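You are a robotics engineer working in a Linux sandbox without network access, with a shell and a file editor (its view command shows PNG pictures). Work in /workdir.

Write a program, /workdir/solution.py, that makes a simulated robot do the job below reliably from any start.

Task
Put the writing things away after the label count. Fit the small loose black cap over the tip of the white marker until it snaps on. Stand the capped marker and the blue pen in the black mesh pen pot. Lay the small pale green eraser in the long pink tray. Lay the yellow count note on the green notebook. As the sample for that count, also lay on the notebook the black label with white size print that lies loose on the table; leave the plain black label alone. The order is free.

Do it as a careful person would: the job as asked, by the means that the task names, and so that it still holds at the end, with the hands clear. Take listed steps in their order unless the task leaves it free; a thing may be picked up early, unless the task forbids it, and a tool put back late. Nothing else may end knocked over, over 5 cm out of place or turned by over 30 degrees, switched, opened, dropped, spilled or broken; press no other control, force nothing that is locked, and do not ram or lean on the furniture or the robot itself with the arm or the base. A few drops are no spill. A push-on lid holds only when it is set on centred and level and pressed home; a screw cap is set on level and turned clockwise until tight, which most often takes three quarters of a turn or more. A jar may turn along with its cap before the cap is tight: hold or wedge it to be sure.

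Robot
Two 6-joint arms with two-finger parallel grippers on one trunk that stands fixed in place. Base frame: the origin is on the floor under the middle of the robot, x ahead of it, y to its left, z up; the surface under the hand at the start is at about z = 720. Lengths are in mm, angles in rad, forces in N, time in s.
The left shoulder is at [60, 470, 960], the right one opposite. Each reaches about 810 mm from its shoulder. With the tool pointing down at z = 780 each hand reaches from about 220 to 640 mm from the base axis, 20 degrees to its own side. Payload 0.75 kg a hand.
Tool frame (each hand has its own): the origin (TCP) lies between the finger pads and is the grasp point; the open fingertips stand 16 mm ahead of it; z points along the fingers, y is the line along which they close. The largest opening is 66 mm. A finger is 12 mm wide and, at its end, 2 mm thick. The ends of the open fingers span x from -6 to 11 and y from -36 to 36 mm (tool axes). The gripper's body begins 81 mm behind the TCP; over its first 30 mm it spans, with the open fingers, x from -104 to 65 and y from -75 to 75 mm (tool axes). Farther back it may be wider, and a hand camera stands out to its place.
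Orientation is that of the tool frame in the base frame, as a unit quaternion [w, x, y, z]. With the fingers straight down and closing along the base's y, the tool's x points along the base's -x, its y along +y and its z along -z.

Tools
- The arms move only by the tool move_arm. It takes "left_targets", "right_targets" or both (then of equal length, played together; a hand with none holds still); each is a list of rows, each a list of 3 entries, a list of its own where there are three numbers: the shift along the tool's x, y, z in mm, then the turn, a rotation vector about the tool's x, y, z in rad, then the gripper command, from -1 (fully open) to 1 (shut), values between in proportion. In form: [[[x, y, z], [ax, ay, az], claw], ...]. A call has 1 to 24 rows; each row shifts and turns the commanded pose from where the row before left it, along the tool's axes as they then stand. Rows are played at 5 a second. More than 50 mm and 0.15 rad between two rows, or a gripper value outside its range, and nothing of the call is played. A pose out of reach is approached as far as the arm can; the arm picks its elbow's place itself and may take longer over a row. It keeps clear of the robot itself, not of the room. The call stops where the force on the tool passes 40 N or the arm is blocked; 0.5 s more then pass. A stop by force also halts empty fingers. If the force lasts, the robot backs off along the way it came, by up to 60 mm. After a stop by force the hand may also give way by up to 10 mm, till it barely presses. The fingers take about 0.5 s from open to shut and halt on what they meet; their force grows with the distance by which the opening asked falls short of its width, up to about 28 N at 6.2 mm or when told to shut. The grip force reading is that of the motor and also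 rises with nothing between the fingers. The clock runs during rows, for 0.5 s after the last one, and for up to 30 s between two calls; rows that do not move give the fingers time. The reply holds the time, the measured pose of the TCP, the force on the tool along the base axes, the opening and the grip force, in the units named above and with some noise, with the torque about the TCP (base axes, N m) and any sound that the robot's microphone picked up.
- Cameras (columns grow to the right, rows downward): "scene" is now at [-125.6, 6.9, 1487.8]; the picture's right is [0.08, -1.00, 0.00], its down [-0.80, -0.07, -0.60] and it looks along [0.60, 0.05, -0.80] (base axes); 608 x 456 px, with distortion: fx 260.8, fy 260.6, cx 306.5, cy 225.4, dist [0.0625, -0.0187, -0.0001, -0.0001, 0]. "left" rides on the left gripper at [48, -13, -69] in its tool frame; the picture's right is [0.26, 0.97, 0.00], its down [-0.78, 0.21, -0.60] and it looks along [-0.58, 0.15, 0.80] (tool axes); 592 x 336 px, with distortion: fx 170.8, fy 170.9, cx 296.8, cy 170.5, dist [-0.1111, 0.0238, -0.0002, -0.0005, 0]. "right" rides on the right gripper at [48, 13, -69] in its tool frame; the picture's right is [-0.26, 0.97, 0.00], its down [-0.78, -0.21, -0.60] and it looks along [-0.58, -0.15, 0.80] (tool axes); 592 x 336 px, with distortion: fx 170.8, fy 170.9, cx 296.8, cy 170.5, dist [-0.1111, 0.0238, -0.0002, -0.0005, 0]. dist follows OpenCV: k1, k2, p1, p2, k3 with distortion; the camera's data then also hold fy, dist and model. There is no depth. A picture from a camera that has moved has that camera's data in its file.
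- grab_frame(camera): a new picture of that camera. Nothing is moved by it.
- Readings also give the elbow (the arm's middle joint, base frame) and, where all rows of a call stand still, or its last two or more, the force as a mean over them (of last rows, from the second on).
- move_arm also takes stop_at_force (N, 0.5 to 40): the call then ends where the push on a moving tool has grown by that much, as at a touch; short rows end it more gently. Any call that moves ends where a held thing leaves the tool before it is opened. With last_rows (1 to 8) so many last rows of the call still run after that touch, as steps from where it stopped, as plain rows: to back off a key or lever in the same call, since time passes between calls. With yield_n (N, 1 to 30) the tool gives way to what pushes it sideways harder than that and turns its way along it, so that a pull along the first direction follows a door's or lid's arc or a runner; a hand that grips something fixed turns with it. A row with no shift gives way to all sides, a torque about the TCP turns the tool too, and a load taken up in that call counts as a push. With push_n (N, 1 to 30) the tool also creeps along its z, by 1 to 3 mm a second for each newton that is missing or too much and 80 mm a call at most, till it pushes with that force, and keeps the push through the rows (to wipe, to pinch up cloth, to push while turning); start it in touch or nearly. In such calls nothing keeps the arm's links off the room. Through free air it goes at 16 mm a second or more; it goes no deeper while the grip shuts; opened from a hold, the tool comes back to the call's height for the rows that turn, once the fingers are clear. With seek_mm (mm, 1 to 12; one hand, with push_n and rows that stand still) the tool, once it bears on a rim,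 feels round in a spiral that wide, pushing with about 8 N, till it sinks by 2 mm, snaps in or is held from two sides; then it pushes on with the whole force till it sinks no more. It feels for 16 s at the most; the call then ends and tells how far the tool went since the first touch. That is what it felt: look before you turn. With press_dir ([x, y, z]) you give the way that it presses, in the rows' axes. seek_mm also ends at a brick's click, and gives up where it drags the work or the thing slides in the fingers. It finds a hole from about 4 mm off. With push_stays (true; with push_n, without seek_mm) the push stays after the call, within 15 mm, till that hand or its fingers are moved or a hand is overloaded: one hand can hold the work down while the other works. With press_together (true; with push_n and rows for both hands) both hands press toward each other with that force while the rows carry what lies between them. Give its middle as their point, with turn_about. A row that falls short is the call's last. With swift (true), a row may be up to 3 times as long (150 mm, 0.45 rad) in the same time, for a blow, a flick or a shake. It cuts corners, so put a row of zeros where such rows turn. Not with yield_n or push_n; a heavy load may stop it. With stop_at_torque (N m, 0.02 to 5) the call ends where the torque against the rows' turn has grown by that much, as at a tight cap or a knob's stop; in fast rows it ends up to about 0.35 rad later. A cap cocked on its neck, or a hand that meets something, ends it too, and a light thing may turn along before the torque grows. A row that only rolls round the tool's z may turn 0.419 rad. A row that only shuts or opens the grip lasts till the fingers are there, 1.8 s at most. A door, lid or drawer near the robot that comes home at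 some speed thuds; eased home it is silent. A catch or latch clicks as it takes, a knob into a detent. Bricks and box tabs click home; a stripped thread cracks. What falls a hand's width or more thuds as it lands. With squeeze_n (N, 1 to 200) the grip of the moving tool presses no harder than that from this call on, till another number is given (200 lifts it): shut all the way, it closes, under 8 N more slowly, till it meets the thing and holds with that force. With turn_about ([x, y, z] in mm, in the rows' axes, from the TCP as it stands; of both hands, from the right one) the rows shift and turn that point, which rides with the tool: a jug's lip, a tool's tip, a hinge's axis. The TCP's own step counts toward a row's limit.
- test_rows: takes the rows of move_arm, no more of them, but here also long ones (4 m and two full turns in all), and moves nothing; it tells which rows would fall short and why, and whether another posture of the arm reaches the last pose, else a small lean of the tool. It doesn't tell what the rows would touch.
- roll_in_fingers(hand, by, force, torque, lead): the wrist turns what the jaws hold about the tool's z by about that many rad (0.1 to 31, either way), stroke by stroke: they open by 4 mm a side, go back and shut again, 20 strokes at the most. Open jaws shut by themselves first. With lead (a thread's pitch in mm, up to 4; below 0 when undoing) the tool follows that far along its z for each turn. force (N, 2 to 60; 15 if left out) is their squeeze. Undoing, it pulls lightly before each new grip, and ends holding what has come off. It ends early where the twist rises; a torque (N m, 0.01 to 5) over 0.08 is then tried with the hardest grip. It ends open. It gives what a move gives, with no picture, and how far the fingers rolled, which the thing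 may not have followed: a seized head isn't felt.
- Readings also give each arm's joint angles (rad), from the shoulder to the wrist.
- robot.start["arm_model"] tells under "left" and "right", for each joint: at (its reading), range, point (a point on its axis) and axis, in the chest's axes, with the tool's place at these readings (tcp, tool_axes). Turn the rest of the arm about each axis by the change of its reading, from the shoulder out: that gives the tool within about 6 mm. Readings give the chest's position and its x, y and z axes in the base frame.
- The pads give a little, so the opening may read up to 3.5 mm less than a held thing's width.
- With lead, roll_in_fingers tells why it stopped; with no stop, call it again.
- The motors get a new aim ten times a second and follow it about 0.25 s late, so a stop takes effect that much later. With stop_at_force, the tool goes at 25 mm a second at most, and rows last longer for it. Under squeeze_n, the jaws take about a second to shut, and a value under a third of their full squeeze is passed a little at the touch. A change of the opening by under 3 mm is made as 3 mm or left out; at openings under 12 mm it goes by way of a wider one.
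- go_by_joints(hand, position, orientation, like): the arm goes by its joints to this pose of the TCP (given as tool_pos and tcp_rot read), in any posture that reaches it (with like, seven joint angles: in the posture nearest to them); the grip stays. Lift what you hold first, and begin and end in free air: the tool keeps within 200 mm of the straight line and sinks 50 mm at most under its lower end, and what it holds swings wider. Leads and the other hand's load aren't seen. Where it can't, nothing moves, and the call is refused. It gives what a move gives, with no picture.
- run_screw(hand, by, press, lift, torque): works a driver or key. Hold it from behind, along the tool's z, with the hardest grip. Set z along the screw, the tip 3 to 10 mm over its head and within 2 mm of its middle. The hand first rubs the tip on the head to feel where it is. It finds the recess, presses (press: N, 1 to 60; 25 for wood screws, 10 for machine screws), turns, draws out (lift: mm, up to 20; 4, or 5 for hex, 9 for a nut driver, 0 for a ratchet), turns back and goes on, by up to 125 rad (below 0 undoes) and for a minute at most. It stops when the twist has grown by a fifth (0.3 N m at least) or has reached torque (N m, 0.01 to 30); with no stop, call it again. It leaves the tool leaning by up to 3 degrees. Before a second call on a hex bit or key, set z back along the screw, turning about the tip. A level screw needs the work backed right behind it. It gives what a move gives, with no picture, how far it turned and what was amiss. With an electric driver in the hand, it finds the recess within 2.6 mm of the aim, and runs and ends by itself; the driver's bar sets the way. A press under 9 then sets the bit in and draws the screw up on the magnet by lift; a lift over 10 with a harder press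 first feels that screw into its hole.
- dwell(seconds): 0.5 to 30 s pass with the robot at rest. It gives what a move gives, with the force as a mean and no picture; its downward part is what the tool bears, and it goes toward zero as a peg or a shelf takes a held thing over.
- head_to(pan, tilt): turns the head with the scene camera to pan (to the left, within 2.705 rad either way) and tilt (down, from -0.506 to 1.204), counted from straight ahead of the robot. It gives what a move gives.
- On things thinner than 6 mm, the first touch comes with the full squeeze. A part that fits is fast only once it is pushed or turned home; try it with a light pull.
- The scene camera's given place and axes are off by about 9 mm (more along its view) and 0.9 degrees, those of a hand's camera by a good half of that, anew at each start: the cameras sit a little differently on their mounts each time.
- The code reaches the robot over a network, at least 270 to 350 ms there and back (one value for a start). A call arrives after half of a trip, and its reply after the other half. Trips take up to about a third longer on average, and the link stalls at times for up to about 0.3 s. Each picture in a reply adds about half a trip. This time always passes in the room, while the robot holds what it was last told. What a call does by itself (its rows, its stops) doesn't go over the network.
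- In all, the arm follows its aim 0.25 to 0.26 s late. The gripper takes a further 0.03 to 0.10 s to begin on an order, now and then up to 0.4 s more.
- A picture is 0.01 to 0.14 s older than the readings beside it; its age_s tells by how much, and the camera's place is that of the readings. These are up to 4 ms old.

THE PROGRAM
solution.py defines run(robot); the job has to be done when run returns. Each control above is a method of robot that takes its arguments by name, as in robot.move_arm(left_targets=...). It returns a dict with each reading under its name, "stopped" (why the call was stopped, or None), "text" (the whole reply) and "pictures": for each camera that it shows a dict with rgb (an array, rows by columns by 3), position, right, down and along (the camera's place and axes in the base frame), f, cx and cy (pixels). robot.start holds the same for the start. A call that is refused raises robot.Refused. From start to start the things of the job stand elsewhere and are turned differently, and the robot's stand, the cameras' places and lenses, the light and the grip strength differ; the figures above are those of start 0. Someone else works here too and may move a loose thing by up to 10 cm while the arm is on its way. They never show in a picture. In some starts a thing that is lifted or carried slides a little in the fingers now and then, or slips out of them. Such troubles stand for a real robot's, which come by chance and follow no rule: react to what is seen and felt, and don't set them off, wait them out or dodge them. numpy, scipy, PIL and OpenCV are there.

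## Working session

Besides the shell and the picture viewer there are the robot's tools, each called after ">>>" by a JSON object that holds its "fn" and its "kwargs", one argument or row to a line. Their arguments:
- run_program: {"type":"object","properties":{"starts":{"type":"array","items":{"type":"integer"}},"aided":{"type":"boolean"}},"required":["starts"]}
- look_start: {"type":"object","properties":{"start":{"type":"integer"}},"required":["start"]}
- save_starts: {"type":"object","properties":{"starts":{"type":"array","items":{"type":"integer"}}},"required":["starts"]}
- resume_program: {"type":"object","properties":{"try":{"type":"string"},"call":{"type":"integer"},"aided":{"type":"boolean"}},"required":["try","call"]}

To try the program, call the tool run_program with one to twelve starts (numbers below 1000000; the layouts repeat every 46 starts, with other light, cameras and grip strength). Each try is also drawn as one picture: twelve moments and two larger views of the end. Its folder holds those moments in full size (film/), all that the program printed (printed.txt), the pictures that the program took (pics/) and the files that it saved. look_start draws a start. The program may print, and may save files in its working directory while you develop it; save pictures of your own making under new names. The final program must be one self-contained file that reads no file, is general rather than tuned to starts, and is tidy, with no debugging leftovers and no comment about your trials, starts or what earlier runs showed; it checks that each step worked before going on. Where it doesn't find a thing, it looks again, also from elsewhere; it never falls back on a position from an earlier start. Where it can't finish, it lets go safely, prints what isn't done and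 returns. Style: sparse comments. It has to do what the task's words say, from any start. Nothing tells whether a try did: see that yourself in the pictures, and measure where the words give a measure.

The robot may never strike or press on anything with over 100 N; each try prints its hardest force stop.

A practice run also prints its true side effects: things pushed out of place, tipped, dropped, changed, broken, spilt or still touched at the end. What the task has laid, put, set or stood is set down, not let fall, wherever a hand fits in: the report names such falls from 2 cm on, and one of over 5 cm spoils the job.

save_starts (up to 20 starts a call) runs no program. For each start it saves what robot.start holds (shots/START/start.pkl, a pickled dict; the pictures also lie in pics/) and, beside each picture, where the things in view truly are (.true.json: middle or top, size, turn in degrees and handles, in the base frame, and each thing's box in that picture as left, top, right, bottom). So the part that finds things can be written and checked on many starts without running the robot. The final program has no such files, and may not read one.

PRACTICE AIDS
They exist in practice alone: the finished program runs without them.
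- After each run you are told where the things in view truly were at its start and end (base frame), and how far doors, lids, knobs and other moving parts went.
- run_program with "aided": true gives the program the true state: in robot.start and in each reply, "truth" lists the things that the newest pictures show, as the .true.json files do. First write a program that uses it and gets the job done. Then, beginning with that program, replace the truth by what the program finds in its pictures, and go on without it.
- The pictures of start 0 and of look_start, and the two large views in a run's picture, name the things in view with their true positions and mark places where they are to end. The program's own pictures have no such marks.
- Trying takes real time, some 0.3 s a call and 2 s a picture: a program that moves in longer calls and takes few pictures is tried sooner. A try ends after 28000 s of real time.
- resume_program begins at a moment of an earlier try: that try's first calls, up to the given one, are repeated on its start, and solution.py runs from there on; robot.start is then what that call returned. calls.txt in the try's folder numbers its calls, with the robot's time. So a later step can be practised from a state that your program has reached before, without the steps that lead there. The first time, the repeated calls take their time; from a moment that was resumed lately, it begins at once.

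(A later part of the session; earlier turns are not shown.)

```bash
cd /workdir; cat src/p4_things.py src/p5_desk.py
```

```text
# ---------------------------------------------------------------- things

def rod(colour, *profile):
    """A round part along x, from pairs of place and radius."""
    ring = np.linspace(0, 2 * np.pi, 24, endpoint=False)
    return colour, np.array([[x, r * np.cos(a), r * np.sin(a)] for x, r in profile for a in ring])


def block(colour, *size):
    return colour, corners(*[(-s / 2, s / 2) for s in size])


SHAPES = {
    "marker": [rod("white", (-64.5, 6.7), (38, 6.7)), rod("white", (38, 5.3), (47, 5.3), (57, 3.2)),
               rod("black", (57, 1.8), (64.5, 0.9))],
    "capped marker": [rod("white", (-64.5, 6.7), (38, 6.7)), rod("black", (38, 7), (71, 7))],
    "pen": [rod("blue", (-19, 4.8), (60, 4.8)), rod("black", (-56, 4.8), (-19, 4.8)),
            rod("white", (-71, 0.8), (-56, 3.8)), rod("white", (60, 2.3), (71, 2.3))],
    "cap": [rod("black", (-16.5, 7), (16.5, 7))],
    "pot": [rod("black", (-49, 40), (-43, 40)), rod("black", (46, 40), (49, 40))],
    "eraser": [block("mint", 23.5, 9.5, 7)],
    "note": [block("yellow", 45, 44, 0.6)],
    "label": [block("black", 25, 14, 0.6)],
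    "notebook": [block("green", 150, 208, 13)],
    "tray": [block("pink", 420, 43, 11)],
}
FIXTURES = ("notebook", "tray", "pot")
# mixes of red, green and blue that drop at a part's edge
CONTRAST = {"white": (0, 0, 1), "yellow": (0, 1, -0.35), "green": (-1, 1, 0), "mint": (-0.6, 1, 0),
            "blue": (-0.6, 0, 1), "pink": (0, -1, 1), "black": (-0.6, -0.4, 0)}
ON_TABLE = np.array([[15, 0, 0, 0, 0, 0], [0, 15, 0, 0, 0, 0], [0, 0, 0, 0, 0, 0.3]])


def outward(tangents):
    return tangents[:, ::-1] * [1, -1] / (np.linalg.norm(tangents, axis=1)[:, None] + 1e-9)


class Thing:
    """A body of convex parts at a pose."""

    def __init__(self, kind, p, R=np.eye(3), parts=None):
        self.kind, self.p, self.R = kind, np.asarray(p, float), R
        self.parts = parts or SHAPES[kind]
        points = np.vstack([points for _, points in self.parts])
        self.low, self.high = points.min(0), points.max(0)
        self.round, self.colour = len(points) > 8, self.parts[0][0]
        self.painted = np.vstack([points for colour, points in self.parts if colour == self.colour])
        self.match = self.score = 0.0

    @property
    def axis(self):
        return self.R[:, 0]

    @property
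    def upright(self):
        return abs(self.axis[2]) > 0.9

    @property
    def merit(self):
        return self.match + 0.5 * self.score

    def at(self, p, R=None):
        return Thing(self.kind, p, self.R if R is None else R, self.parts)

    def along(self, x):
        return self.p + x * self.axis

    @property
    def bottom(self):
        return float(np.vstack(self.pieces())[:, 2].min())

    def pieces(self):
        return [self.p + points @ self.R.T for _, points in self.parts]

    def distance(self, points):
        q = np.abs((points - self.p) @ self.R - (self.high + self.low) / 2)
        half = (self.high - self.low) / 2
        q = np.stack([q[..., 0], np.hypot(q[..., 1], q[..., 2])], -1) - half[:2] if self.round else q - half
        return np.linalg.norm(np.maximum(q, 0), axis=-1) + np.minimum(q.max(-1), 0)

    def outline(self, view):
        """Points of its silhouette in a view, with their outward normals and colours."""
        eye = (view.p - self.p) @ self.R
        facing = frame(np.clip(eye, self.low, self.high) - eye + 1e-6, (0.3, 0.5, 0.8))

        def flat(points):
            q = (points - eye) @ facing
            return np.float32(170 * q[:, 1:] / np.maximum(q[:, :1], 1e-3))

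        hulls = [points[cv2.convexHull(flat(points), returnPoints=False).ravel()] for _, points in self.parts]
        for (colour, _), hull in zip(self.parts, hulls):
            ring = np.vstack([hull, hull[:1]])
            arc = np.r_[0, np.cumsum(np.linalg.norm(np.diff(ring, axis=0), axis=1))]
            local = np.stack([np.interp(np.linspace(0, arc[-1], 500), arc, c) for c in ring.T], -1)
            here = view.project(self.p + local @ self.R.T)
            t = np.diff(here, axis=0)
            length = np.linalg.norm(t, axis=1) + 1e-9
            run = np.cumsum(length * np.all(abs(here[1:] - view.c) < view.c, 1))
            count = int(min(run[-1] / 2.5, 90))
            rows = np.searchsorted(run, (np.arange(count) + 0.5) * run[-1] / max(count, 1))
            beyond = flat(local[rows]) + outward(flat(local[rows + 1]) - flat(local[rows]))
            for (paint, _), other in zip(self.parts, hulls):
                nearer = norm(other.mean(0) - eye) < norm(hull.mean(0) - eye)
                if other is not hull and self.kind != "pot" and (paint == colour or nearer):
                    edge = flat(other)
                    free = np.array([cv2.pointPolygonTest(edge, spot, False) < 0 for spot in beyond.tolist()], bool)
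                    rows, beyond = rows[free], beyond[free]
            yield colour, local[rows], here[rows], outward(t[rows])

    def edges(self, view, reach):
        """Its outline's points, where the view shows the edge for each, and how clearly."""
        found = []
        for colour, local, here, normals in self.outline(view):
            steps = np.arange(-reach, reach + 0.1, 0.25)
            probe = (here[:, None] + steps[:, None] * normals[:, None]).astype(np.float32)
            if len(probe):
                def read(image, shift, how=cv2.INTER_LINEAR):
                    return cv2.remap(image, (probe + shift * normals[:, None]).astype(np.float32), None, how)
                drop = (read(view.light, -0.9) - read(view.light, 0.9)) @ CONTRAST[colour]
                clear = read(view.clear, 0, cv2.INTER_NEAREST) > 0
                drop *= clear * (0.3 + 0.7 * read(view.colours[colour], -1.8))
                best = np.argmax(drop * (1 - 0.4 * (steps / reach) ** 2), 1)
                rows = np.flatnonzero(clear[:, abs(steps) < 2.1].all(1))
                found.append((local[rows], probe[rows, best[rows]], normals[rows],
                              ramp(drop[rows, best[rows]], 0.015, 0.06)))
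        return [np.concatenate(column) for column in zip(*found)] if found else None

    def fit(self, views, freedom=ON_TABLE, reaches=(6, 4, 2.5)):
        """The thing, moved onto its outline in the views. Rows of freedom are likely shifts and turns."""
        def moved(x):
            return self.at(self.p + (x @ freedom)[:3], rot((x @ freedom)[3:]) @ self.R)

        def misses(x):
            p, R = self.p + (x @ freedom)[:3], rot((x @ freedom)[3:]) @ self.R
            return np.concatenate([((view.project(p + local @ R.T) - spots) * normals).sum(1)
                                   for view, (local, spots, normals, _) in seen])

        x = np.zeros(len(freedom))
        for reach in reaches:
            seen = [(view, e) for view in views if (e := moved(x).edges(view, reach)) and len(e[0])]
            if not seen:
                return self.at(self.p)
            clearly = np.concatenate([e[3] for _, e in seen])
            for _ in range(4):
                r = misses(x)
                J = np.array([misses(x + 0.01 * d) - r for d in np.eye(len(x))]).T / 0.01
                w = clearly / (1 + (3.5 * r / reach) ** 2)
                x = x - np.linalg.solve((J.T * w) @ J + np.eye(len(x)), (J.T * w) @ r + x)
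        thing = moved(x)
        thing.match = float(np.sum(clearly * np.exp(-(misses(x) / 1.6) ** 2)) / max(len(clearly), 12))
        return thing

    def fit_either_way(self, views):
        """Like fit, but a lying stick is also tried end for end."""
        guesses = [self]
        if len(self.parts) > 1 and not self.upright:
            ends = self.painted[:, 0].min() + self.painted[:, 0].max()
            guesses.append(self.at(self.along(ends), rot(np.pi * Z) @ self.R))
        return max((guess.fit(views) for guess in guesses), key=lambda thing: thing.match)


def box(xs, ys, zs):
    low, high = np.array([xs, ys, zs], float).T
    return Thing("box", (low + high) / 2, parts=[block("black", *(high - low))])


def top_view(views, points, colours, unseen=0.0):
    """Share of some colours at these points, the nearer and steeper views counting more."""
    total, weight = 1e-12 * unseen, 1e-12
    for view in views:
        rays = view.p - points
        w = view.sees(points) * np.maximum(rays[..., 2], 0) ** 3 / np.sum(rays * rays, -1) ** 2.25
        share = view.sample(points, np.max([view.colours[colour] for colour in colours], 0))
        total, weight = total + w * share, weight + w
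    return (total / weight).astype(np.float32)


def search(model, views, area, step, others=()):
    """Places in an area where the model, turned about the vertical, shows its colour; the best first."""
    size = model.high[1] if model.upright else norm(model.high[:2] - model.low[:2]) / 2
    half = int((size + 9) / step)
    bounds = np.add(area, np.array([-1, 1, -1, 1]) * half * step)
    layers = []
    for z in model.p[2] + (np.array([0.9, 0, -0.9]) * model.high[0] if model.upright else np.zeros(1)):
        points = grid(*bounds, step, z)
        taken = np.any([other.distance(points) < 3 for other in others], 0)
        layers.append(top_view(views, points, [model.colour]) * ~taken)
    ground = top_view(views, points, {"wood", "yellow", "pink", "green", "teal"} - {model.colour}, 0.8)
    ground[taken | (model.kind in FIXTURES)] = 1
    turns = np.linspace(0, np.pi, 1 if model.upright else int(np.clip(size / 1.7, 12, 48)), endpoint=False)
    scores = []
    for turn in turns:
        flat = (model.painted @ (rot(turn * Z) @ model.R).T)[:, 1::-1] / step + half
        body = np.zeros((2 * half + 1,) * 2, np.float32)
        cv2.fillConvexPoly(body, cv2.convexHull(np.int32(8 * flat)), 1, shift=3)
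        rim = np.float32(grow(body, 8 / step) & ~grow(body, 2 / step))
        scores.append(cv2.filter2D(np.mean(layers, 0), -1, body / body.sum() - rim / rim.sum())
                      * ramp(cv2.filter2D(ground, -1, rim / rim.sum()), 0.45, 0.8))
    scores = np.array(scores)[:, half:-half, half:-half]
    best, points = scores.max(0), points[half:-half, half:-half]
    for _ in range(4):
        i, j = np.unravel_index(best.argmax(), best.shape)
        yield float(best[i, j]), model.at(at_height(points[i, j], model.p[2]),
                                          rot(turns[scores[:, i, j].argmax()] * Z) @ model.R)
        best[np.linalg.norm(points - points[i, j], axis=-1) < 12 + size / 2] = -1


def resting(kind, floor=TABLE, upright=False):
    """A model of a thing as it rests on a surface."""
    thing = Thing(kind, np.zeros(3), frame(Z, X) if upright else np.eye(3))
    return thing.at((floor - thing.bottom) * Z)


# ---------------------------------------------------------------- the desk

DECK = box((-200, 182), (-600, 600), (600, 845))  # the robot's own, with the margin that it keeps
# fingertip position, then yaw, lean and its bearing in degrees, for the left hand; the right one mirrors it
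SURVEY = [(300, 250, 870, 0, 0, 0), (380, 100, 870, -50, 10, -50), (300, 40, 860, -110, 25, -80),
          (330, 0, 870, 60, 10, -70), (380, 60, 860, 100, 35, -60), (290, 160, 900, 50, 15, 100),
          (400, 150, 870, -10, 0, 0)]
PARK = (240, 470, 960, 0, 0, 0)


def station(arm, place):
    mirror = np.array([1, arm.sign, 1, arm.sign, 1, arm.sign])
    return (mirror * place)[:3].astype(float), downward(*np.radians(mirror * place)[3:])


def around(p, within):
    return np.repeat(p[:2], 2) + within * np.array([-1, 1, -1, 1])


def best_views(views, thing, count=4):
    def sight(view):
        seen = view.sees(np.vstack(thing.pieces())[None]).mean()
        return (0.1 + seen) * (view.p[2] - TABLE) / norm(view.p - thing.p) ** 2
    return sorted(views, key=sight)[-count:]


class Desk:
    """What lies where, and how the hands get about."""

    def __init__(self, robot):
        self.robot = robot
        self.arms = self.left, self.right = Arm(robot, "left"), Arm(robot, "right")
        self.things, self.fixed, self.leave = {}, [DECK], []
        self.doubt, self.dice = 0.0, np.random.default_rng(0)  # to vary the choices after a failure
        self.near = self.back = self.end = self.head = self.last_view = None

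    def other(self, arm):
        return self.right if arm is self.left else self.left

    def look(self, arm=None, focus=None):
        """A picture in which the robot is masked; with a focus, only its parts that could hide that point."""
        view = arm.look() if arm else View(self.robot.grab_frame(camera="scene")["pictures"]["scene"])
        if not arm and self.head:
            view.p, view.R = self.head
        self.mask(view, arm, np.inf if focus is None else norm(focus - view.p) + 25)
        view.hands = {each: each.pose() for each in self.arms}
        self.last_view = view
        return view

    def mask(self, view, arm, depth=np.inf):
        view.hide([corners((x, x + 60), (y, y + 60), (833,)) for x in (-20, 40, 100) for y in range(-600, 600, 60)])
        view.hide([piece for other in self.arms if other is not arm for piece in other.pieces()
                   if norm(piece.mean(0) - view.p) < depth])

    def swing(self, arm, place):
        arm.follow(arm.between(arm.goal, arm.solve(*station(arm, place))), rest=2)

    def survey(self):
        """Calibrate on the table, and learn where it ends and where the clutter begins."""
        self.robot.head_to(pan=0.0, tilt=0.98)
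        for arm in self.arms:
            arm.anchor()
            arm.opening = OPEN
            self.swing(arm, PARK)
        views = [self.look()]
        for arm in self.arms:
            own = []
            for place in SURVEY:
                self.swing(arm, place)
                own.append(arm.look())
            self.swing(arm, PARK)
            fit_mount(arm, own)
            for view in own:
                arm.locate(view)
                self.mask(view, arm)
            views += own
        calibrate(self.arms, views)
        self.head = views[0].p, views[0].R
        self.measure(views)
        return views

    def measure(self, views):
        points = grid(120, 720, -520, 200, 4)
        wood = np.median(top_view(views, points, ["wood"]), 1) > 0.5
        _, labels, stats, _ = cv2.connectedComponentsWithStats(np.uint8(top_view(views, points, ["teal"]) > 0.5))
        if len(stats) < 2 or not wood.any():
            raise Trouble("the table wasn't recognised")
        mat = points[labels == 1 + stats[1:, 4].argmax()]
        self.near = points[wood.argmax(), 0, 0]
        self.back = min(np.percentile(mat[:, 0], 2), self.near + 325)
        strip = grid(self.near + 20, self.back, 200, 640, 4)
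        bare = np.mean(top_view(views, strip, ["wood", "green"]) > 0.5, 0) > 0.25
        self.end = strip[0, np.flatnonzero(np.r_[True, bare[1:]])[-1], 1]
        self.fence(np.percentile(mat[:, 1], 98))

    def fence(self, left):
        """Keep out of the tubs and bags that stand behind and beside the cutting mat."""
        self.fixed += [box((self.back + 10, 1100), (left + 220, 600), (TABLE, TABLE + 74)),
                       box((self.back + 75, 1100), (-900, 600), (TABLE, TABLE + 74)),
                       box((self.back + 30, 1100), (-900, left - 130), (TABLE, TABLE + 103)),
                       box((self.back + 110, 1100), (-900, left - 40), (TABLE, TABLE + 280))]

    def obstacles(self, ignore=()):
        return self.fixed + [thing for name, thing in self.things.items() if name not in ignore]

    def clearance(self, arm, width, ignore=(), alone=False, bare=False):
        """A function that tells the room around the hand and its load at a pose."""
        obstacles, other = [thing for thing in self.obstacles(ignore) if thing.high[2] > 1], self.other(arm)
        p, R = station(other, PARK) if alone else other.pose()
        partner = cKDTree(p + hand_points(round(other.width)) @ R.T)
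        hand = hand_points(round(width))
        upper = np.flatnonzero(hand[:, 2] < -25)
        if arm.load and not bare:
            ends = np.vstack(arm.load.pieces())
            hand = np.vstack([hand, ends[::3], np.linspace(arm.load.along(arm.load.low[0]),
                                                           arm.load.along(arm.load.high[0]), 12)])

        def room(p, R):
            points = p + hand @ R.T
            return min(points[upper, 2].min() - TABLE, partner.query(points, distance_upper_bound=60)[0].min() - 8,
                       *(thing.distance(points).min() for thing in obstacles))
        return room

    def choose(self, arm, options, width, ignore=(), via=(45 * Z,), **how):
        """Of (cost, position, orientation) the cheapest that has reach and room, also when shifted by via."""
        room, best = self.clearance(arm, width, ignore, **how), (np.inf, None)
        options = [(cost + self.doubt * self.dice.random(), p, R) for cost, p, R in options]
        for cost, p, R in sorted(options, key=lambda option: option[0]):
            if cost > best[0]:
                break
            if norm(level(p - 216 * R[:, 2] - arm.shoulder)) > 600:
                continue
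            q = arm.solve(p, R)
            if q is None or any(arm.solve(p + shift, R, q) is None for shift in via):
                continue
            gap = min(room(p + t * shift, R) for shift in via for t in np.linspace(0, 1, 2 + int(norm(shift) / 25)))
            cost += 12 * ramp(gap, 18, 3) ** 2 + 4 * ramp(q[1], 1.06, 1.16) + 3 * ramp(q[4], 0.5, 0.2)
            cost += 4 * ramp(abs(q[5]), 2.6, 3.0)
            if gap > 3 and cost < best[0]:
                best = cost, (p, R)
        if best[1] is None:
            raise Blocked(f"no room or reach for the {arm.side} hand")
        return best[1]

    def travel(self, arm, p, R, ignore=(), **options):
        """Go to a pose by the lowest way that has room."""
        goal = arm.solve(np.asarray(p, float), R)
        if goal is None:
            raise Blocked(f"the {arm.side} hand can't reach")
        room = self.clearance(arm, max(arm.opening, arm.width), ignore)

        def raised(q, z):
            p, R = arm.pose(q)
            inward = unit(level(arm.shoulder - p))
            paths = (arm.straight(at_height(p + pull * inward, max(z, p[2])), R, 30, q) for pull in (0, 30, 70, 120))
            return next(filter(None, paths), [q])

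        def margin(path):
            poses = [arm.pose(q) for q in path]
            return min(min(room(p, R), arm.held(q).bottom - TABLE + 10 if arm.load else 99)
                       for (p, R), q in zip(poses, path))

        ways = []
        for z in TABLE + np.array([40, 70, 110, 150, 190, 240, 290]):
            up, down = raised(arm.goal, z), raised(goal, z)[::-1]
            across = arm.between(up[-1], down[0])
            ways.append((margin(across), len(ways), up + up[-1:] + across + down + [goal]))
            if ways[-1][0] > 22:
                break
        gap, _, path = max(ways)
        if gap < 3:
            raise Blocked(f"no free way for the {arm.side} hand")
        self.check(arm, arm.follow(path, **options))

    def check(self, arm, why=None):
        if why:
            raise Trouble(f"the {arm.side} arm stopped: {why}")

    def visit(self, arm, place):
        p, R = station(arm, place)
        if self.clearance(arm, max(arm.opening, arm.width))(p, R) < 15:
            raise Blocked(f"no room for the {arm.side} hand")
        self.travel(arm, p, R)

    def park(self, arm):
        if norm(arm.pose()[0] - station(arm, PARK)[0]) > 30:
            self.visit(arm, PARK)
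        if arm.adrift:
            arm.anchor()

    def find(self, kind, views, area=None, floor=TABLE, upright=False, ignore=()):
        """The best fit of a thing in an area of the bare table or another floor, or None."""
        model = resting(kind, floor, upright)
        zone = np.array([self.near + 12, self.back + 50, -620, self.end - 10])
        if area is not None:
            zone = np.c_[np.maximum(zone[::2], area[::2]), np.minimum(zone[1::2], area[1::2])].ravel()
        ignore = (kind, *ignore) + (() if kind in ("label", "cap") else ("note",))
        others = self.leave + [thing for name, thing in self.things.items() if name not in ignore]
        fits = []
        for score, guess in search(model, views, zone, 4 if kind in FIXTURES else 2, others):
            if score > 0.1:
                fits.append(guess.fit_either_way(best_views(views, guess)))
                fits[-1].score = score
        return max((fit for fit in fits if fit.merit > (0.55 if kind in FIXTURES else 0.68)),
                   key=lambda fit: fit.merit, default=None)

    def refind(self, kind, views, within=125):
        """Look for a thing around where it was. Tells how far it has moved."""
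        old = self.things[kind]
        new = old.fit_either_way(views)
        if new.match < 0.75:
            found = self.find(kind, views, around(old.p, within), old.bottom, old.upright)
            if found and (found.match > new.match + 0.08 or new.match < 0.45):
                new = found
            elif new.match < 0.45:
                raise Trouble(f"the {kind} isn't where it was")
        self.things[kind] = new
        return norm(new.p - old.p) + 0.5 * new.high[0] * norm(new.axis - old.axis)

    def approach(self, arm, kind, grips, width, rise=42.0, via=()):
        """Bring the open fingers over a thing, and return the pose for the grip."""
        for _ in range(4):
            old = self.things[kind]
            p, R = self.choose(arm, grips(old), width, [kind], (rise * Z, *via))
            arm.opening = width
            self.travel(arm, p + rise * Z, R)
            if self.refind(kind, [self.look(arm)]) < 7:
                new = self.things[kind]
                turn = new.R @ old.R.T
                return new.p + turn @ (p - old.p), turn @ R
        raise Trouble(f"the {kind} keeps moving")

    def lower(self, arm, p, R, last=9.0):
        self.check(arm, arm.line(p + last * Z, R, step=12))
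        arm.settle(1.0)
        self.check(arm, arm.line(p, R, step=4))
        arm.settle(1.0, tries=2)
        if arm.pose()[0][2] > p[2] + 4:
            raise Trouble(f"something is under the {arm.side} hand")


def leaning_grips(p, closing, pitches, rolls=(0,), both_ways=True):
    """Options for fingertips just over p that close along a level direction."""
    for flip, pitch, roll in itertools.product((1, -1) if both_ways else (1,), np.radians(pitches), np.radians(rolls)):
        R = frame(flip * np.cross(closing, -Z), -Z) @ rot(roll * X) @ rot(pitch * Y)
        low_corner = -7 * R[2, 0] * level(R[:, 0]) - 5 * (abs(np.sin(pitch)) + abs(np.sin(roll))) * Z
        yield 6 * abs(pitch) + 25 * abs(roll), p - low_corner, R
```

```bash
cd /workdir; cat src/p1_geo.py src/p2_arm.py
```

```text
"""Tidy the writing things after the label count.

Both arms are first calibrated against the table from their own pictures. All
poses are then true base-frame poses of the point between the fingertips.
"""
import collections
import contextlib
import copy
import functools
import itertools

import cv2
import numpy as np
from scipy.ndimage import map_coordinates
from scipy.optimize import least_squares
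from scipy.spatial import cKDTree
from scipy.spatial.transform import Rotation

TABLE = 720.0
OPEN = 66.0
TIP = np.array([3.4, 0.0, 16.0])  # between the fingertips, in the tool frame
BODY = 97.0  # from the fingertips back to the gripper's body
X, Y, Z = np.eye(3)


class Trouble(Exception):
    """A step did not work out."""


class Blocked(Trouble):
    """A step is out of reach, or there is no room for it yet."""


# ---------------------------------------------------------------- geometry

def norm(v):
    return float(np.linalg.norm(v))


def unit(v):
    return np.asarray(v, float) / max(norm(v), 1e-9)


def rot(v):
    return cv2.Rodrigues(np.asarray(v, float))[0]


def rotvec(R):
    return Rotation.from_matrix(R).as_rotvec()


def heading(angle):
    return np.array([np.cos(angle), np.sin(angle), 0.0])


def bearing(v):
    return float(np.arctan2(v[1], v[0]))


def level(v):
    return np.array([v[0], v[1], 0.0])


def at_height(p, z):
    return np.array([p[0], p[1], z], float)


def downward(yaw=0.0, lean=0.0, toward=0.0):
    """Fingers down, turned by yaw, then leaning to point toward a bearing."""
    return rot(lean * np.cross(heading(toward), Z)) @ rot(yaw * Z) @ np.diag([-1.0, 1.0, -1.0])


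def frame(x, z):
    """Axes with the first along x and the last as near to z as can be."""
    y = unit(np.cross(z, x))
    return np.c_[unit(x), y, np.cross(unit(x), y)]


def corners(xs, ys, zs):
    return np.array(list(itertools.product(xs, ys, zs)), float)


def ramp(x, low, high):
    return np.clip((x - low) / (high - low), 0, 1)


def turn_onto(a, b):
    axis = np.cross(a, b)
    return rot(unit(axis) * np.arctan2(norm(axis), np.dot(a, b)))


class View:
    """A picture with its camera's lens and pose."""

    def __init__(self, pic):
        self.rgb = pic["rgb"]
        self.p = np.array(pic["position"], float)
        u, _, vt = np.linalg.svd(np.array([pic["right"], pic["down"], pic["along"]], float).T)
        self.R = u @ vt
        self.f = np.array([pic["f"], pic.get("fy", pic["f"])], float)
        self.c = np.array([pic["cx"], pic["cy"]], float)
        self.dist = np.array(pic.get("dist", np.zeros(5)), float)
        self.clear = np.ones(self.rgb.shape[:2], np.uint8)

    def within(self, p, R):
        """The same picture, with its pose told in another frame."""
        view = copy.copy(self)
        view.p, view.R, view.colours, view.light = R.T @ (self.p - p), R.T @ self.R, self.colours, self.light
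        return view

    def distort(self, n):
        k1, k2, p1, p2, k3 = self.dist
        x, y = n[..., 0], n[..., 1]
        r2 = x * x + y * y
        g = 1 + np.minimum(r2, 6) * (k1 + np.minimum(r2, 6) * (k2 + np.minimum(r2, 6) * k3))
        return np.stack([x * g + 2 * p1 * x * y + p2 * (r2 + 2 * x * x),
                         y * g + p1 * (r2 + 2 * y * y) + 2 * p2 * x * y], -1)

    def project(self, points):
        q = (np.asarray(points, float) - self.p) @ self.R
        n = np.clip(q[..., :2] / np.maximum(q[..., 2:], 1e-3), -20, 20)
        return self.distort(n) * self.f + self.c

    def ray(self, uv):
        t = (np.asarray(uv, float) - self.c) / self.f
        n = t.copy()
        for _ in range(20):
            n += 0.8 * (t - self.distort(n))
        return np.concatenate([n, np.ones_like(n[..., :1])], -1) @ self.R.T

    def sample(self, points, image=None, how=cv2.INTER_LINEAR):
        uv = self.project(points).astype(np.float32)
        return cv2.remap(self.rgb if image is None else image, uv[..., 0], uv[..., 1], how)

    def sees(self, points):
        return self.sample(points, self.clear, cv2.INTER_NEAREST) > 0

    def hide(self, pieces):
        """Mask what these convex bodies cover."""
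        covered = np.zeros_like(self.clear)
        for piece in pieces:
            piece = piece[(piece - self.p) @ self.R[:, 2] > 5]
            if len(piece) > 2:
                outline = cv2.convexHull(np.clip(self.project(piece), -9999, 9999).astype(np.int32))
                cv2.fillConvexPoly(covered, outline, 1)
        self.clear[grow(covered, 2)] = 0

    def light(self):
        """The picture, smoothed, in units of the wood's brightness."""
        rgb = cv2.GaussianBlur(self.rgb.astype(np.float32), (0, 0), 0.7)
        wood = rgb[woody(rgb)][:, 0]
        return rgb / np.float32(np.clip(np.percentile(wood, 65), 110, 210) if len(wood) > 500 else 155)

    def colours(self):
        """How well each pixel fits each colour."""
        r, g, b = np.moveaxis(self.light + np.float32(0.02), -1, 0)
        u, v = np.log(g / r), np.log(b / g)
        dark = ramp(np.maximum(r, b) - 0.5 * np.clip(u, -0.5, 0), 0.66, 0.46)
        grey = ramp(u + v, -0.85, -0.5) * ramp(u, -0.5, -0.36) * ramp(g, 0.85, 0.62)
        glare = ramp(u, -0.16, -0.08)
        return {"white": ramp(u, -0.26, -0.14) * ramp(u, 0.12, 0.04) * ramp(v, -0.36, -0.2) * ramp(g, 0.45, 0.65),
                "yellow": ramp(u, -0.38, -0.26) * ramp(u, 0.2, 0.08) * ramp(v - 0.28 * glare, -0.5, -0.8),
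                "green": ramp(u, 0.08, 0.22) * ramp(v, -0.18, -0.3),
                "teal": ramp(u, 0.2, 0.35) * ramp(v, -0.3, -0.2) * ramp(v, 0.2, 0.1),
                "mint": ramp(u, -0.06, 0.07) * ramp(u, 0.38, 0.28) * ramp(v, -0.36, -0.24)
                * ramp(v, 0.15, 0.05) * ramp(g, 0.4, 0.6),
                "blue": ramp(u, -0.25, -0.05) * ramp(v, 0.08, 0.25),
                "pink": ramp(u, -0.45, -0.62) * ramp(v, -0.15, 0.05),
                "black": np.maximum(dark, grey) * ramp(u, 0.3, 0.15),
                "wood": ramp(u, -0.2, -0.32) * ramp(v, -0.15, -0.3) * ramp(r, 0.2, 0.35)}


def woody(rgb):
    r, g, b = np.moveaxis(rgb.astype(np.float32), -1, 0)
    return (r > 1.17 * g + 3) & (g > 1.06 * b) & (r > 35)


def grid(x0, x1, y0, y1, step, z=TABLE):
    x, y = np.meshgrid(np.arange(x0, x1, step), np.arange(y0, y1, step), indexing="ij")
    return np.stack([x, y, np.full(x.shape, float(z))], -1)


def disc(radius):
    return cv2.getStructuringElement(cv2.MORPH_ELLIPSE, (2 * int(radius) + 1,) * 2)


def grow(mask, radius):
    return cv2.dilate(mask.astype(np.uint8), disc(radius)) > 0


def shrink(mask, radius):
    return cv2.erode(mask.astype(np.uint8), disc(radius)) > 0


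# ---------------------------------------------------------------- arms

def finger_pieces(width, length=BODY):
    """Corners of convex pieces of both fingers, in the fingertip frame."""
    cuts = [b for b in (0, 15, 30, 45, 60, BODY) if b <= length]
    return [np.array([[x, side * (width / 2 + min(y, 42)), -b] for b in ends
                      for x in (-5.1 - 0.33 * b, 5.1 + 0.21 * b)
                      for y in (0.09 * b, 1 + 0.42 * b + 1.1 * max(0, b - 30))])
            for side in (-1, 1) for ends in zip(cuts, cuts[1:])]


def hand_pieces(width):
    """Fingers, camera, rail, motor and wrist."""
    return finger_pieces(width) + [corners((20, 62), (-28, 28), (-78, -135)),
                                   corners((-33, 15), (-76, 76), (-BODY, -150)),
                                   corners((-119, -30), (-28, 28), (-BODY, -185)),
                                   corners((-55, 50), (-50, 50), (-135, -240))]


@functools.lru_cache(None)
def hand_points(width):
    """Points spread through the hand, in the fingertip frame."""
    cloud = []
    for piece in hand_pieces(width):
        t = np.linspace(0, 1, 3 if np.ptp(piece, axis=0).max() < 70 else 6)
        mix = np.c_[1 - t, t]
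        cloud.append(np.einsum("ai,bj,ck,ijkd->abcd", mix, mix, mix, piece.reshape(2, 2, 2, 3)).reshape(-1, 3))
    return np.vstack(cloud)


class Arm:
    """Kinematics, error model and motion of one arm."""

    # joint offsets, shift and turn of the base and of the tool, sag of four joints
    SPREAD = np.r_[[0.03] * 6, [3.0] * 3, [0.01] * 3, [1.0] * 3, [0.008] * 3, 0.002, 0.003, 0.01, 0.01]
    # how far a joint trails its aim, going up and going down
    FRICTION = [[0.003, -0.006, 0.002, 0.002, 0.002, 0.002], [-0.003, -0.04, -0.01, -0.002, -0.005, -0.002]]
    STIFFNESS = np.array([200.0, 160.0, 200.0, 80.0, 80.0, 80.0])  # N m / rad

    def __init__(self, robot, side):
        self.robot, self.side = robot, side
        self.sign = 1 if side == "left" else -1
        model = robot.start["arm_model"][side]
        point, at = np.array(model["point"]), np.array(model["at"])
        self.shoulder = point[1] + robot.start["chest position"]
        upper = point[3] - point[1]
        self.links = norm(upper), norm(point[5] - point[3]), norm(np.array(model["tcp"]) - point[5])
        self.bend = np.arctan2(upper[:2] @ heading(-self.sign * at[0])[:2], upper[2]) - at[1]
        self.limits = np.array(model["range"])[[0, 1, 3, 4, 5, 6]]
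        self.errors = np.zeros(len(self.SPREAD))
        self.senses = np.array([-self.sign, 1, 1, -self.sign, 1, -self.sign])
        self.snapped, self.adrift = False, True
        self.take(robot.start)
        self.aim, self.goal = self.q.copy(), self.q.copy()
        self.drive, self.offset, self.lead = np.zeros(6), np.zeros(6), np.array(self.FRICTION)
        self.opening, self.load = self.width, None
        view = View(robot.start["pictures"][side])
        p, R = self.forward(self.q)
        self.given_mount = R.T @ (view.p - p), R.T @ view.R
        self.mount = self.given_mount[0] - TIP, self.given_mount[1]

    def take(self, reply):
        q = np.array(reply[self.side + "_joint angles"])[[0, 1, 3, 4, 5, 6]] * self.senses
        p = self.forward(q)[0]
        J = np.array([self.forward(q + 1e-4 * step)[0] - p for step in np.eye(6)]).T / 1e-4
        self.q = q + np.linalg.pinv(J) @ (reply[self.side + "_tool_pos"] - p)
        self.width = reply[self.side + "_grip_width"]
        self.grip = reply[self.side + "_grasp_force"]
        self.force = np.array(reply[self.side + "_force"])
        self.snapped |= "heard: snap" in reply["text"]
        self.reply = reply

    def forward(self, q):
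        base = rot(q[0] * Z)
        fore = base @ rot((q[1] + q[2]) * Y)
        R = fore @ rot(q[3] * Z) @ rot(q[4] * Y) @ rot(q[5] * Z)
        upper = base @ [np.sin(q[1] + self.bend), 0, np.cos(q[1] + self.bend)]
        return self.shoulder + self.links[0] * upper + self.links[1] * fore[:, 2] + self.links[2] * R[:, 2], R

    def inverse(self, p, R, near=None):
        """Joints for a pose as the motors read it, and the reach left over."""
        a, b, c = self.links
        w = p - c * R[:, 2] - self.shoulder
        d = min(norm(w), a + b - 1e-3)
        elbow = np.arccos(np.clip((d * d - a * a - b * b) / (2 * a * b), -1, 1))
        upper = np.arctan2(norm(w[:2]), w[2]) - np.arctan2(b * np.sin(elbow), a + b * np.cos(elbow))
        M = (rot(bearing(w) * Z) @ rot((upper + elbow) * Y)).T @ R
        wrist = np.array([np.arctan2(M[1, 2], M[0, 2]), np.arccos(np.clip(M[2, 2], -1, 1)),
                          np.arctan2(M[2, 1], -M[2, 0])])
        if near is not None:
            both = np.array([wrist, wrist * [1, -1, 1] + [np.pi, 0, np.pi]])
            both = (both - near[3:] + np.pi) % (2 * np.pi) - np.pi
            wrist = near[3:] + both[np.argmin(np.abs(both).sum(1))]
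        return np.r_[bearing(w), upper - self.bend, elbow + self.bend, wrist], a + b - norm(w)

    def pose(self, q=None, errors=None):
        """True pose of the fingertips at these joint readings."""
        q = self.q if q is None else q
        e = self.errors if errors is None else errors
        fore = q[1] + q[2]
        hand = 0.9 * (np.sin(fore) * np.cos(q[4]) + np.cos(fore) * np.sin(q[4]) * np.cos(q[3]))
        load = np.array([7 * np.sin(q[1] + self.bend) + 4 * np.sin(fore) + hand, 4 * np.sin(fore) + hand,
                         -0.9 * np.sin(fore) * np.sin(q[4]) * np.sin(q[3]),
                         0.9 * (np.sin(fore) * np.cos(q[4]) * np.cos(q[3]) + np.cos(fore) * np.sin(q[4]))])
        p, R = self.forward(q + e[:6] + np.r_[0, e[18:] * (load - [8, 4, 0, 0]), 0])
        B = rot(e[9:12])
        return self.shoulder + e[6:9] + B @ (p + R @ (TIP + e[12:15]) - self.shoulder), B @ R @ rot(e[15:18])

    def solve(self, p, R, near=None, spare=4.0):
        """Joint readings that truly put the fingertips at this pose, or None."""
        rp, rR = p - R @ TIP, R
        for _ in range(4):
            q, left = self.inverse(rp, rR, near)
            if left < -40:
                return None
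            near = q
            (tp, tR), (fp, fR) = self.pose(q), self.forward(q)
            rR = R @ tR.T @ fR
            rp = p + R @ tR.T @ (fp - tp)
        q, left = self.inverse(rp, rR, near)
        inside = np.all(q > self.limits[:, 0] + 0.06) and np.all(q < self.limits[:, 1] - 0.06)
        return q if inside and left > spare and q[4] > 0.2 else None

    def camera(self, q=None, errors=None):
        p, R = self.pose(q, errors)
        return p + R @ self.mount[0], R @ self.mount[1]

    def hold(self, thing):
        """Take this to be where the held thing is now."""
        p, R = self.pose()
        self.load = thing.at(R.T @ (thing.p - p), R.T @ thing.R)

    def held(self, q=None):
        p, R = self.pose(q)
        return self.load.at(p + R @ self.load.p, R @ self.load.R)

    def pose_for(self, thing):
        """Pose of the hand that puts its load there."""
        R = thing.R @ self.load.R.T
        return thing.p - R @ self.load.p, R

    def pieces(self):
        p, R = self.pose()
        return [p + piece @ R.T for piece in hand_pieces(self.width)]

    def look(self):
        view = View(self.robot.grab_frame(camera=self.side)["pictures"][self.side])
        R = view.R @ self.given_mount[1].T
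        view.q = self.q = self.inverse(view.p - R @ self.given_mount[0], R, self.q)[0]
        view.arm, view.width = self, self.width
        self.locate(view)
        return view

    def locate(self, view):
        """Give a picture of this hand its true pose, and mask the fingers in it."""
        view.p, view.R = self.camera(view.q)
        p, R = self.pose(view.q)
        view.clear[:] = 1
        links = [corners((-30, -5), side * (view.width / 2 + np.array([6, y])), (-55, -85))
                 for side in (-1, 1) for y in (40, 75)]
        view.hide([p + piece @ R.T for piece in finger_pieces(view.width, 60) + links])

    def rows(self, aims, openings):
        rows, (p, R) = [], self.forward(self.aim)
        for q, opening in zip(aims, openings):
            p1, R1 = self.forward(q)
            claw = float(np.clip(1 - 2 * opening / OPEN, -1, 1))
            rows.append([(R.T @ (p1 - p)).tolist(), rotvec(R.T @ R1).tolist(), claw])
            p, R = p1, R1
        return rows

    def send(self, aims, openings=None, **options):
        """Command these joint aims. Returns why the call stopped, if it did."""
        openings = [self.opening] * len(aims) if openings is None else openings
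        self.opening = openings[-1]
        steps = [(q, opening) for before, aim, opening in zip([self.aim] + list(aims), aims, openings)
                 for q in self.between(before, aim, 48.0, 0.145)]
        for k in range(0, len(steps), 24):
            aims, openings = zip(*steps[k:k + 24])
            reply = self.robot.move_arm(**{self.side + "_targets": self.rows(aims, openings)}, **options)
            self.take(reply)
            self.aim = aims[-1].copy()
            why = reply["stopped"] or ("out of reach" if "out of reach" in reply["text"] else None)
            if why:
                self.aim, self.drive, self.adrift = self.q.copy(), np.zeros(6), True
                self.resync()
                return why
        return None

    def anchor(self):
        """Rows are relative: make sure, in free air, that they start from the aim that is assumed here."""
        p, R = self.forward(self.aim)
        turn = np.roll(Rotation.from_matrix(R).as_quat(), 1)
        with contextlib.suppress(self.robot.Refused):
            self.take(self.robot.go_by_joints(hand=self.side, position=p.tolist(), orientation=turn.tolist(),
                                              like=list(self.reply[self.side + "_joint angles"])))
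            self.adrift = False

    def resync(self):
        """Plan on from where the arm really is."""
        self.goal, self.offset = self.q.copy(), np.clip(self.aim - self.q, *self.lead[::-1])

    def follow(self, path, rest=1, push=None, **options):
        """Go along a path of joint vectors, leading each joint by its friction."""
        aims, before, start = [], self.goal, self.q.copy()
        for q in path:
            way = np.where(abs(q - before) > 0.0005, np.sign(q - before), self.drive)
            self.offset = np.where(way != self.drive, np.where(way > 0, *self.lead), self.offset)
            self.drive, before = way, q
            aims.append(q + self.offset + (0 if push is None else self.leaning(push, q)))
        self.goal = path[-1].copy()
        why = self.send(aims + aims[-1:] * rest, **options)
        if push is None and not why:
            lag = np.clip(self.aim - self.q, -0.08, 0.08)
            known = ((self.q - start) * self.drive > 0.003) | ((self.goal - self.q) * self.drive > 0.001)
            self.offset = np.where(known, lag, self.offset)
            if norm(level(self.pose()[0] - self.shoulder)) > 330:  # shoulder and elbow also sag
                ways = np.array([self.drive > 0, self.drive < 0])
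                self.lead[:, 1:3] = np.where(known & ways, lag, self.lead)[:, 1:3]
        return why

    def between(self, q0, q1, step=30.0, turn=0.115):
        for n in itertools.count(1):
            path = np.linspace(q0, q1, n + 1)
            poses = [self.forward(q) for q in path]
            if all(norm(a[0] - b[0]) < step and np.trace(a[1].T @ b[1]) > 1 + 2 * np.cos(turn)
                   for a, b in zip(poses, poses[1:])):
                return list(path[1:])

    def straight(self, p, R=None, step=25.0, start=None):
        """Joint path along a straight line, or None."""
        q = self.goal if start is None else start
        p0, R0 = self.pose(q)
        turn = rotvec(R0.T @ (R0 if R is None else R))
        n = int(max(norm(p - p0) / step, norm(turn) / 0.09)) + 1
        path = []
        for t in np.arange(1, n + 1) / n:
            q = self.solve(p0 + t * (p - p0), R0 @ rot(t * turn), q, spare=0.5)
            if q is None:
                return None
            path.append(q)
        return path

    def line(self, p, R=None, step=25.0, **options):
        path = self.straight(np.asarray(p, float), R, step)
        if path is None:
            raise Trouble(f"the {self.side} hand can't reach")
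        return self.follow(path, **options)

    def jacobian(self, q):
        p, R = self.pose(q)
        moved = [self.pose(q + 1e-4 * step) for step in np.eye(6)]
        return np.array([np.r_[p1 - p, rotvec(R1 @ R.T)] for p1, R1 in moved]).T / 1e-4

    def settle(self, within=0.8, tries=4, slack=Z, roll=0.03):
        """Nudge the fingertips onto the goal, sparing the joints that stick most."""
        goal = self.goal.copy()
        p1, R1 = self.pose(goal)
        care = np.eye(6) * ([1.0] * 3 + [45.0] * 3)
        care[:3, :3] -= 0.7 * np.outer(slack, slack)
        care[3:, 3:] += (1.2 / roll - 45) * np.outer(R1[:, 0], R1[:, 0])
        for k in range(tries + 1):
            p, R = self.pose()
            miss = care @ np.r_[p1 - p, rotvec(R1 @ R.T)]
            if norm(miss[:3]) < within and norm(miss[3:]) < 1.2 or k == tries:
                break
            J, options = care @ self.jacobian(self.q), []
            for used in itertools.product((0, 1), repeat=3):
                used = np.r_[used, 1, 1, 1]
                step = np.linalg.solve((J * used).T @ (J * used) + 200 * np.eye(6), (J * used).T @ miss)
                turning = used[:3] * np.where(step * self.drive < 0, 1, 0.1)[:3]
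                options.append((norm(J @ step - miss) + turning @ [0.3, 3.0, 1.2], len(options), step))
            step = min(options)[2]
            step[abs(step) < 0.0012] = 0
            self.goal, self.offset = self.q.copy(), self.aim - self.q
            if self.follow([self.q + step]):
                return False
        self.goal, self.offset = goal, self.aim - goal
        return norm(miss[:3]) < 2 * within

    def leaning(self, force, q):
        """Change of the joint aims that pushes with this force and moves nothing."""
        return self.jacobian(q)[:3].T @ force / 1000 / self.STIFFNESS

    def press(self, force, steps=3, **options):
        step = self.leaning(force, self.q)
        return self.send([self.aim + step * min(k / steps, 1) for k in range(1, steps + 2)], **options)

    def lift_off(self, height=8.0):
        """Rise by the shoulder alone, so that nothing drags while it sticks."""
        rise = np.array([0, -1, 0, 0, 0.5, 0]) * height / norm((self.pose()[0] - self.shoulder)[:2])
        self.goal = self.q.copy()
        self.offset = np.where(np.arange(6) == 1, self.aim - self.q, np.clip(self.aim - self.q, *self.lead[::-1]))
        for _ in range(4):
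            z = self.pose()[0][2]
            self.follow([self.goal + rise * k / 3 for k in (1, 2, 3)])
            self.goal = self.q.copy()
            if self.pose()[0][2] > z + 0.4 * height:
                break

    def fingers(self, opening, steps=1, rest=2, **options):
        openings = list(np.linspace(min(self.width, OPEN), opening, steps + 1)[1:]) + [opening] * rest
        return self.send([self.aim] * len(openings), openings, **options)
```

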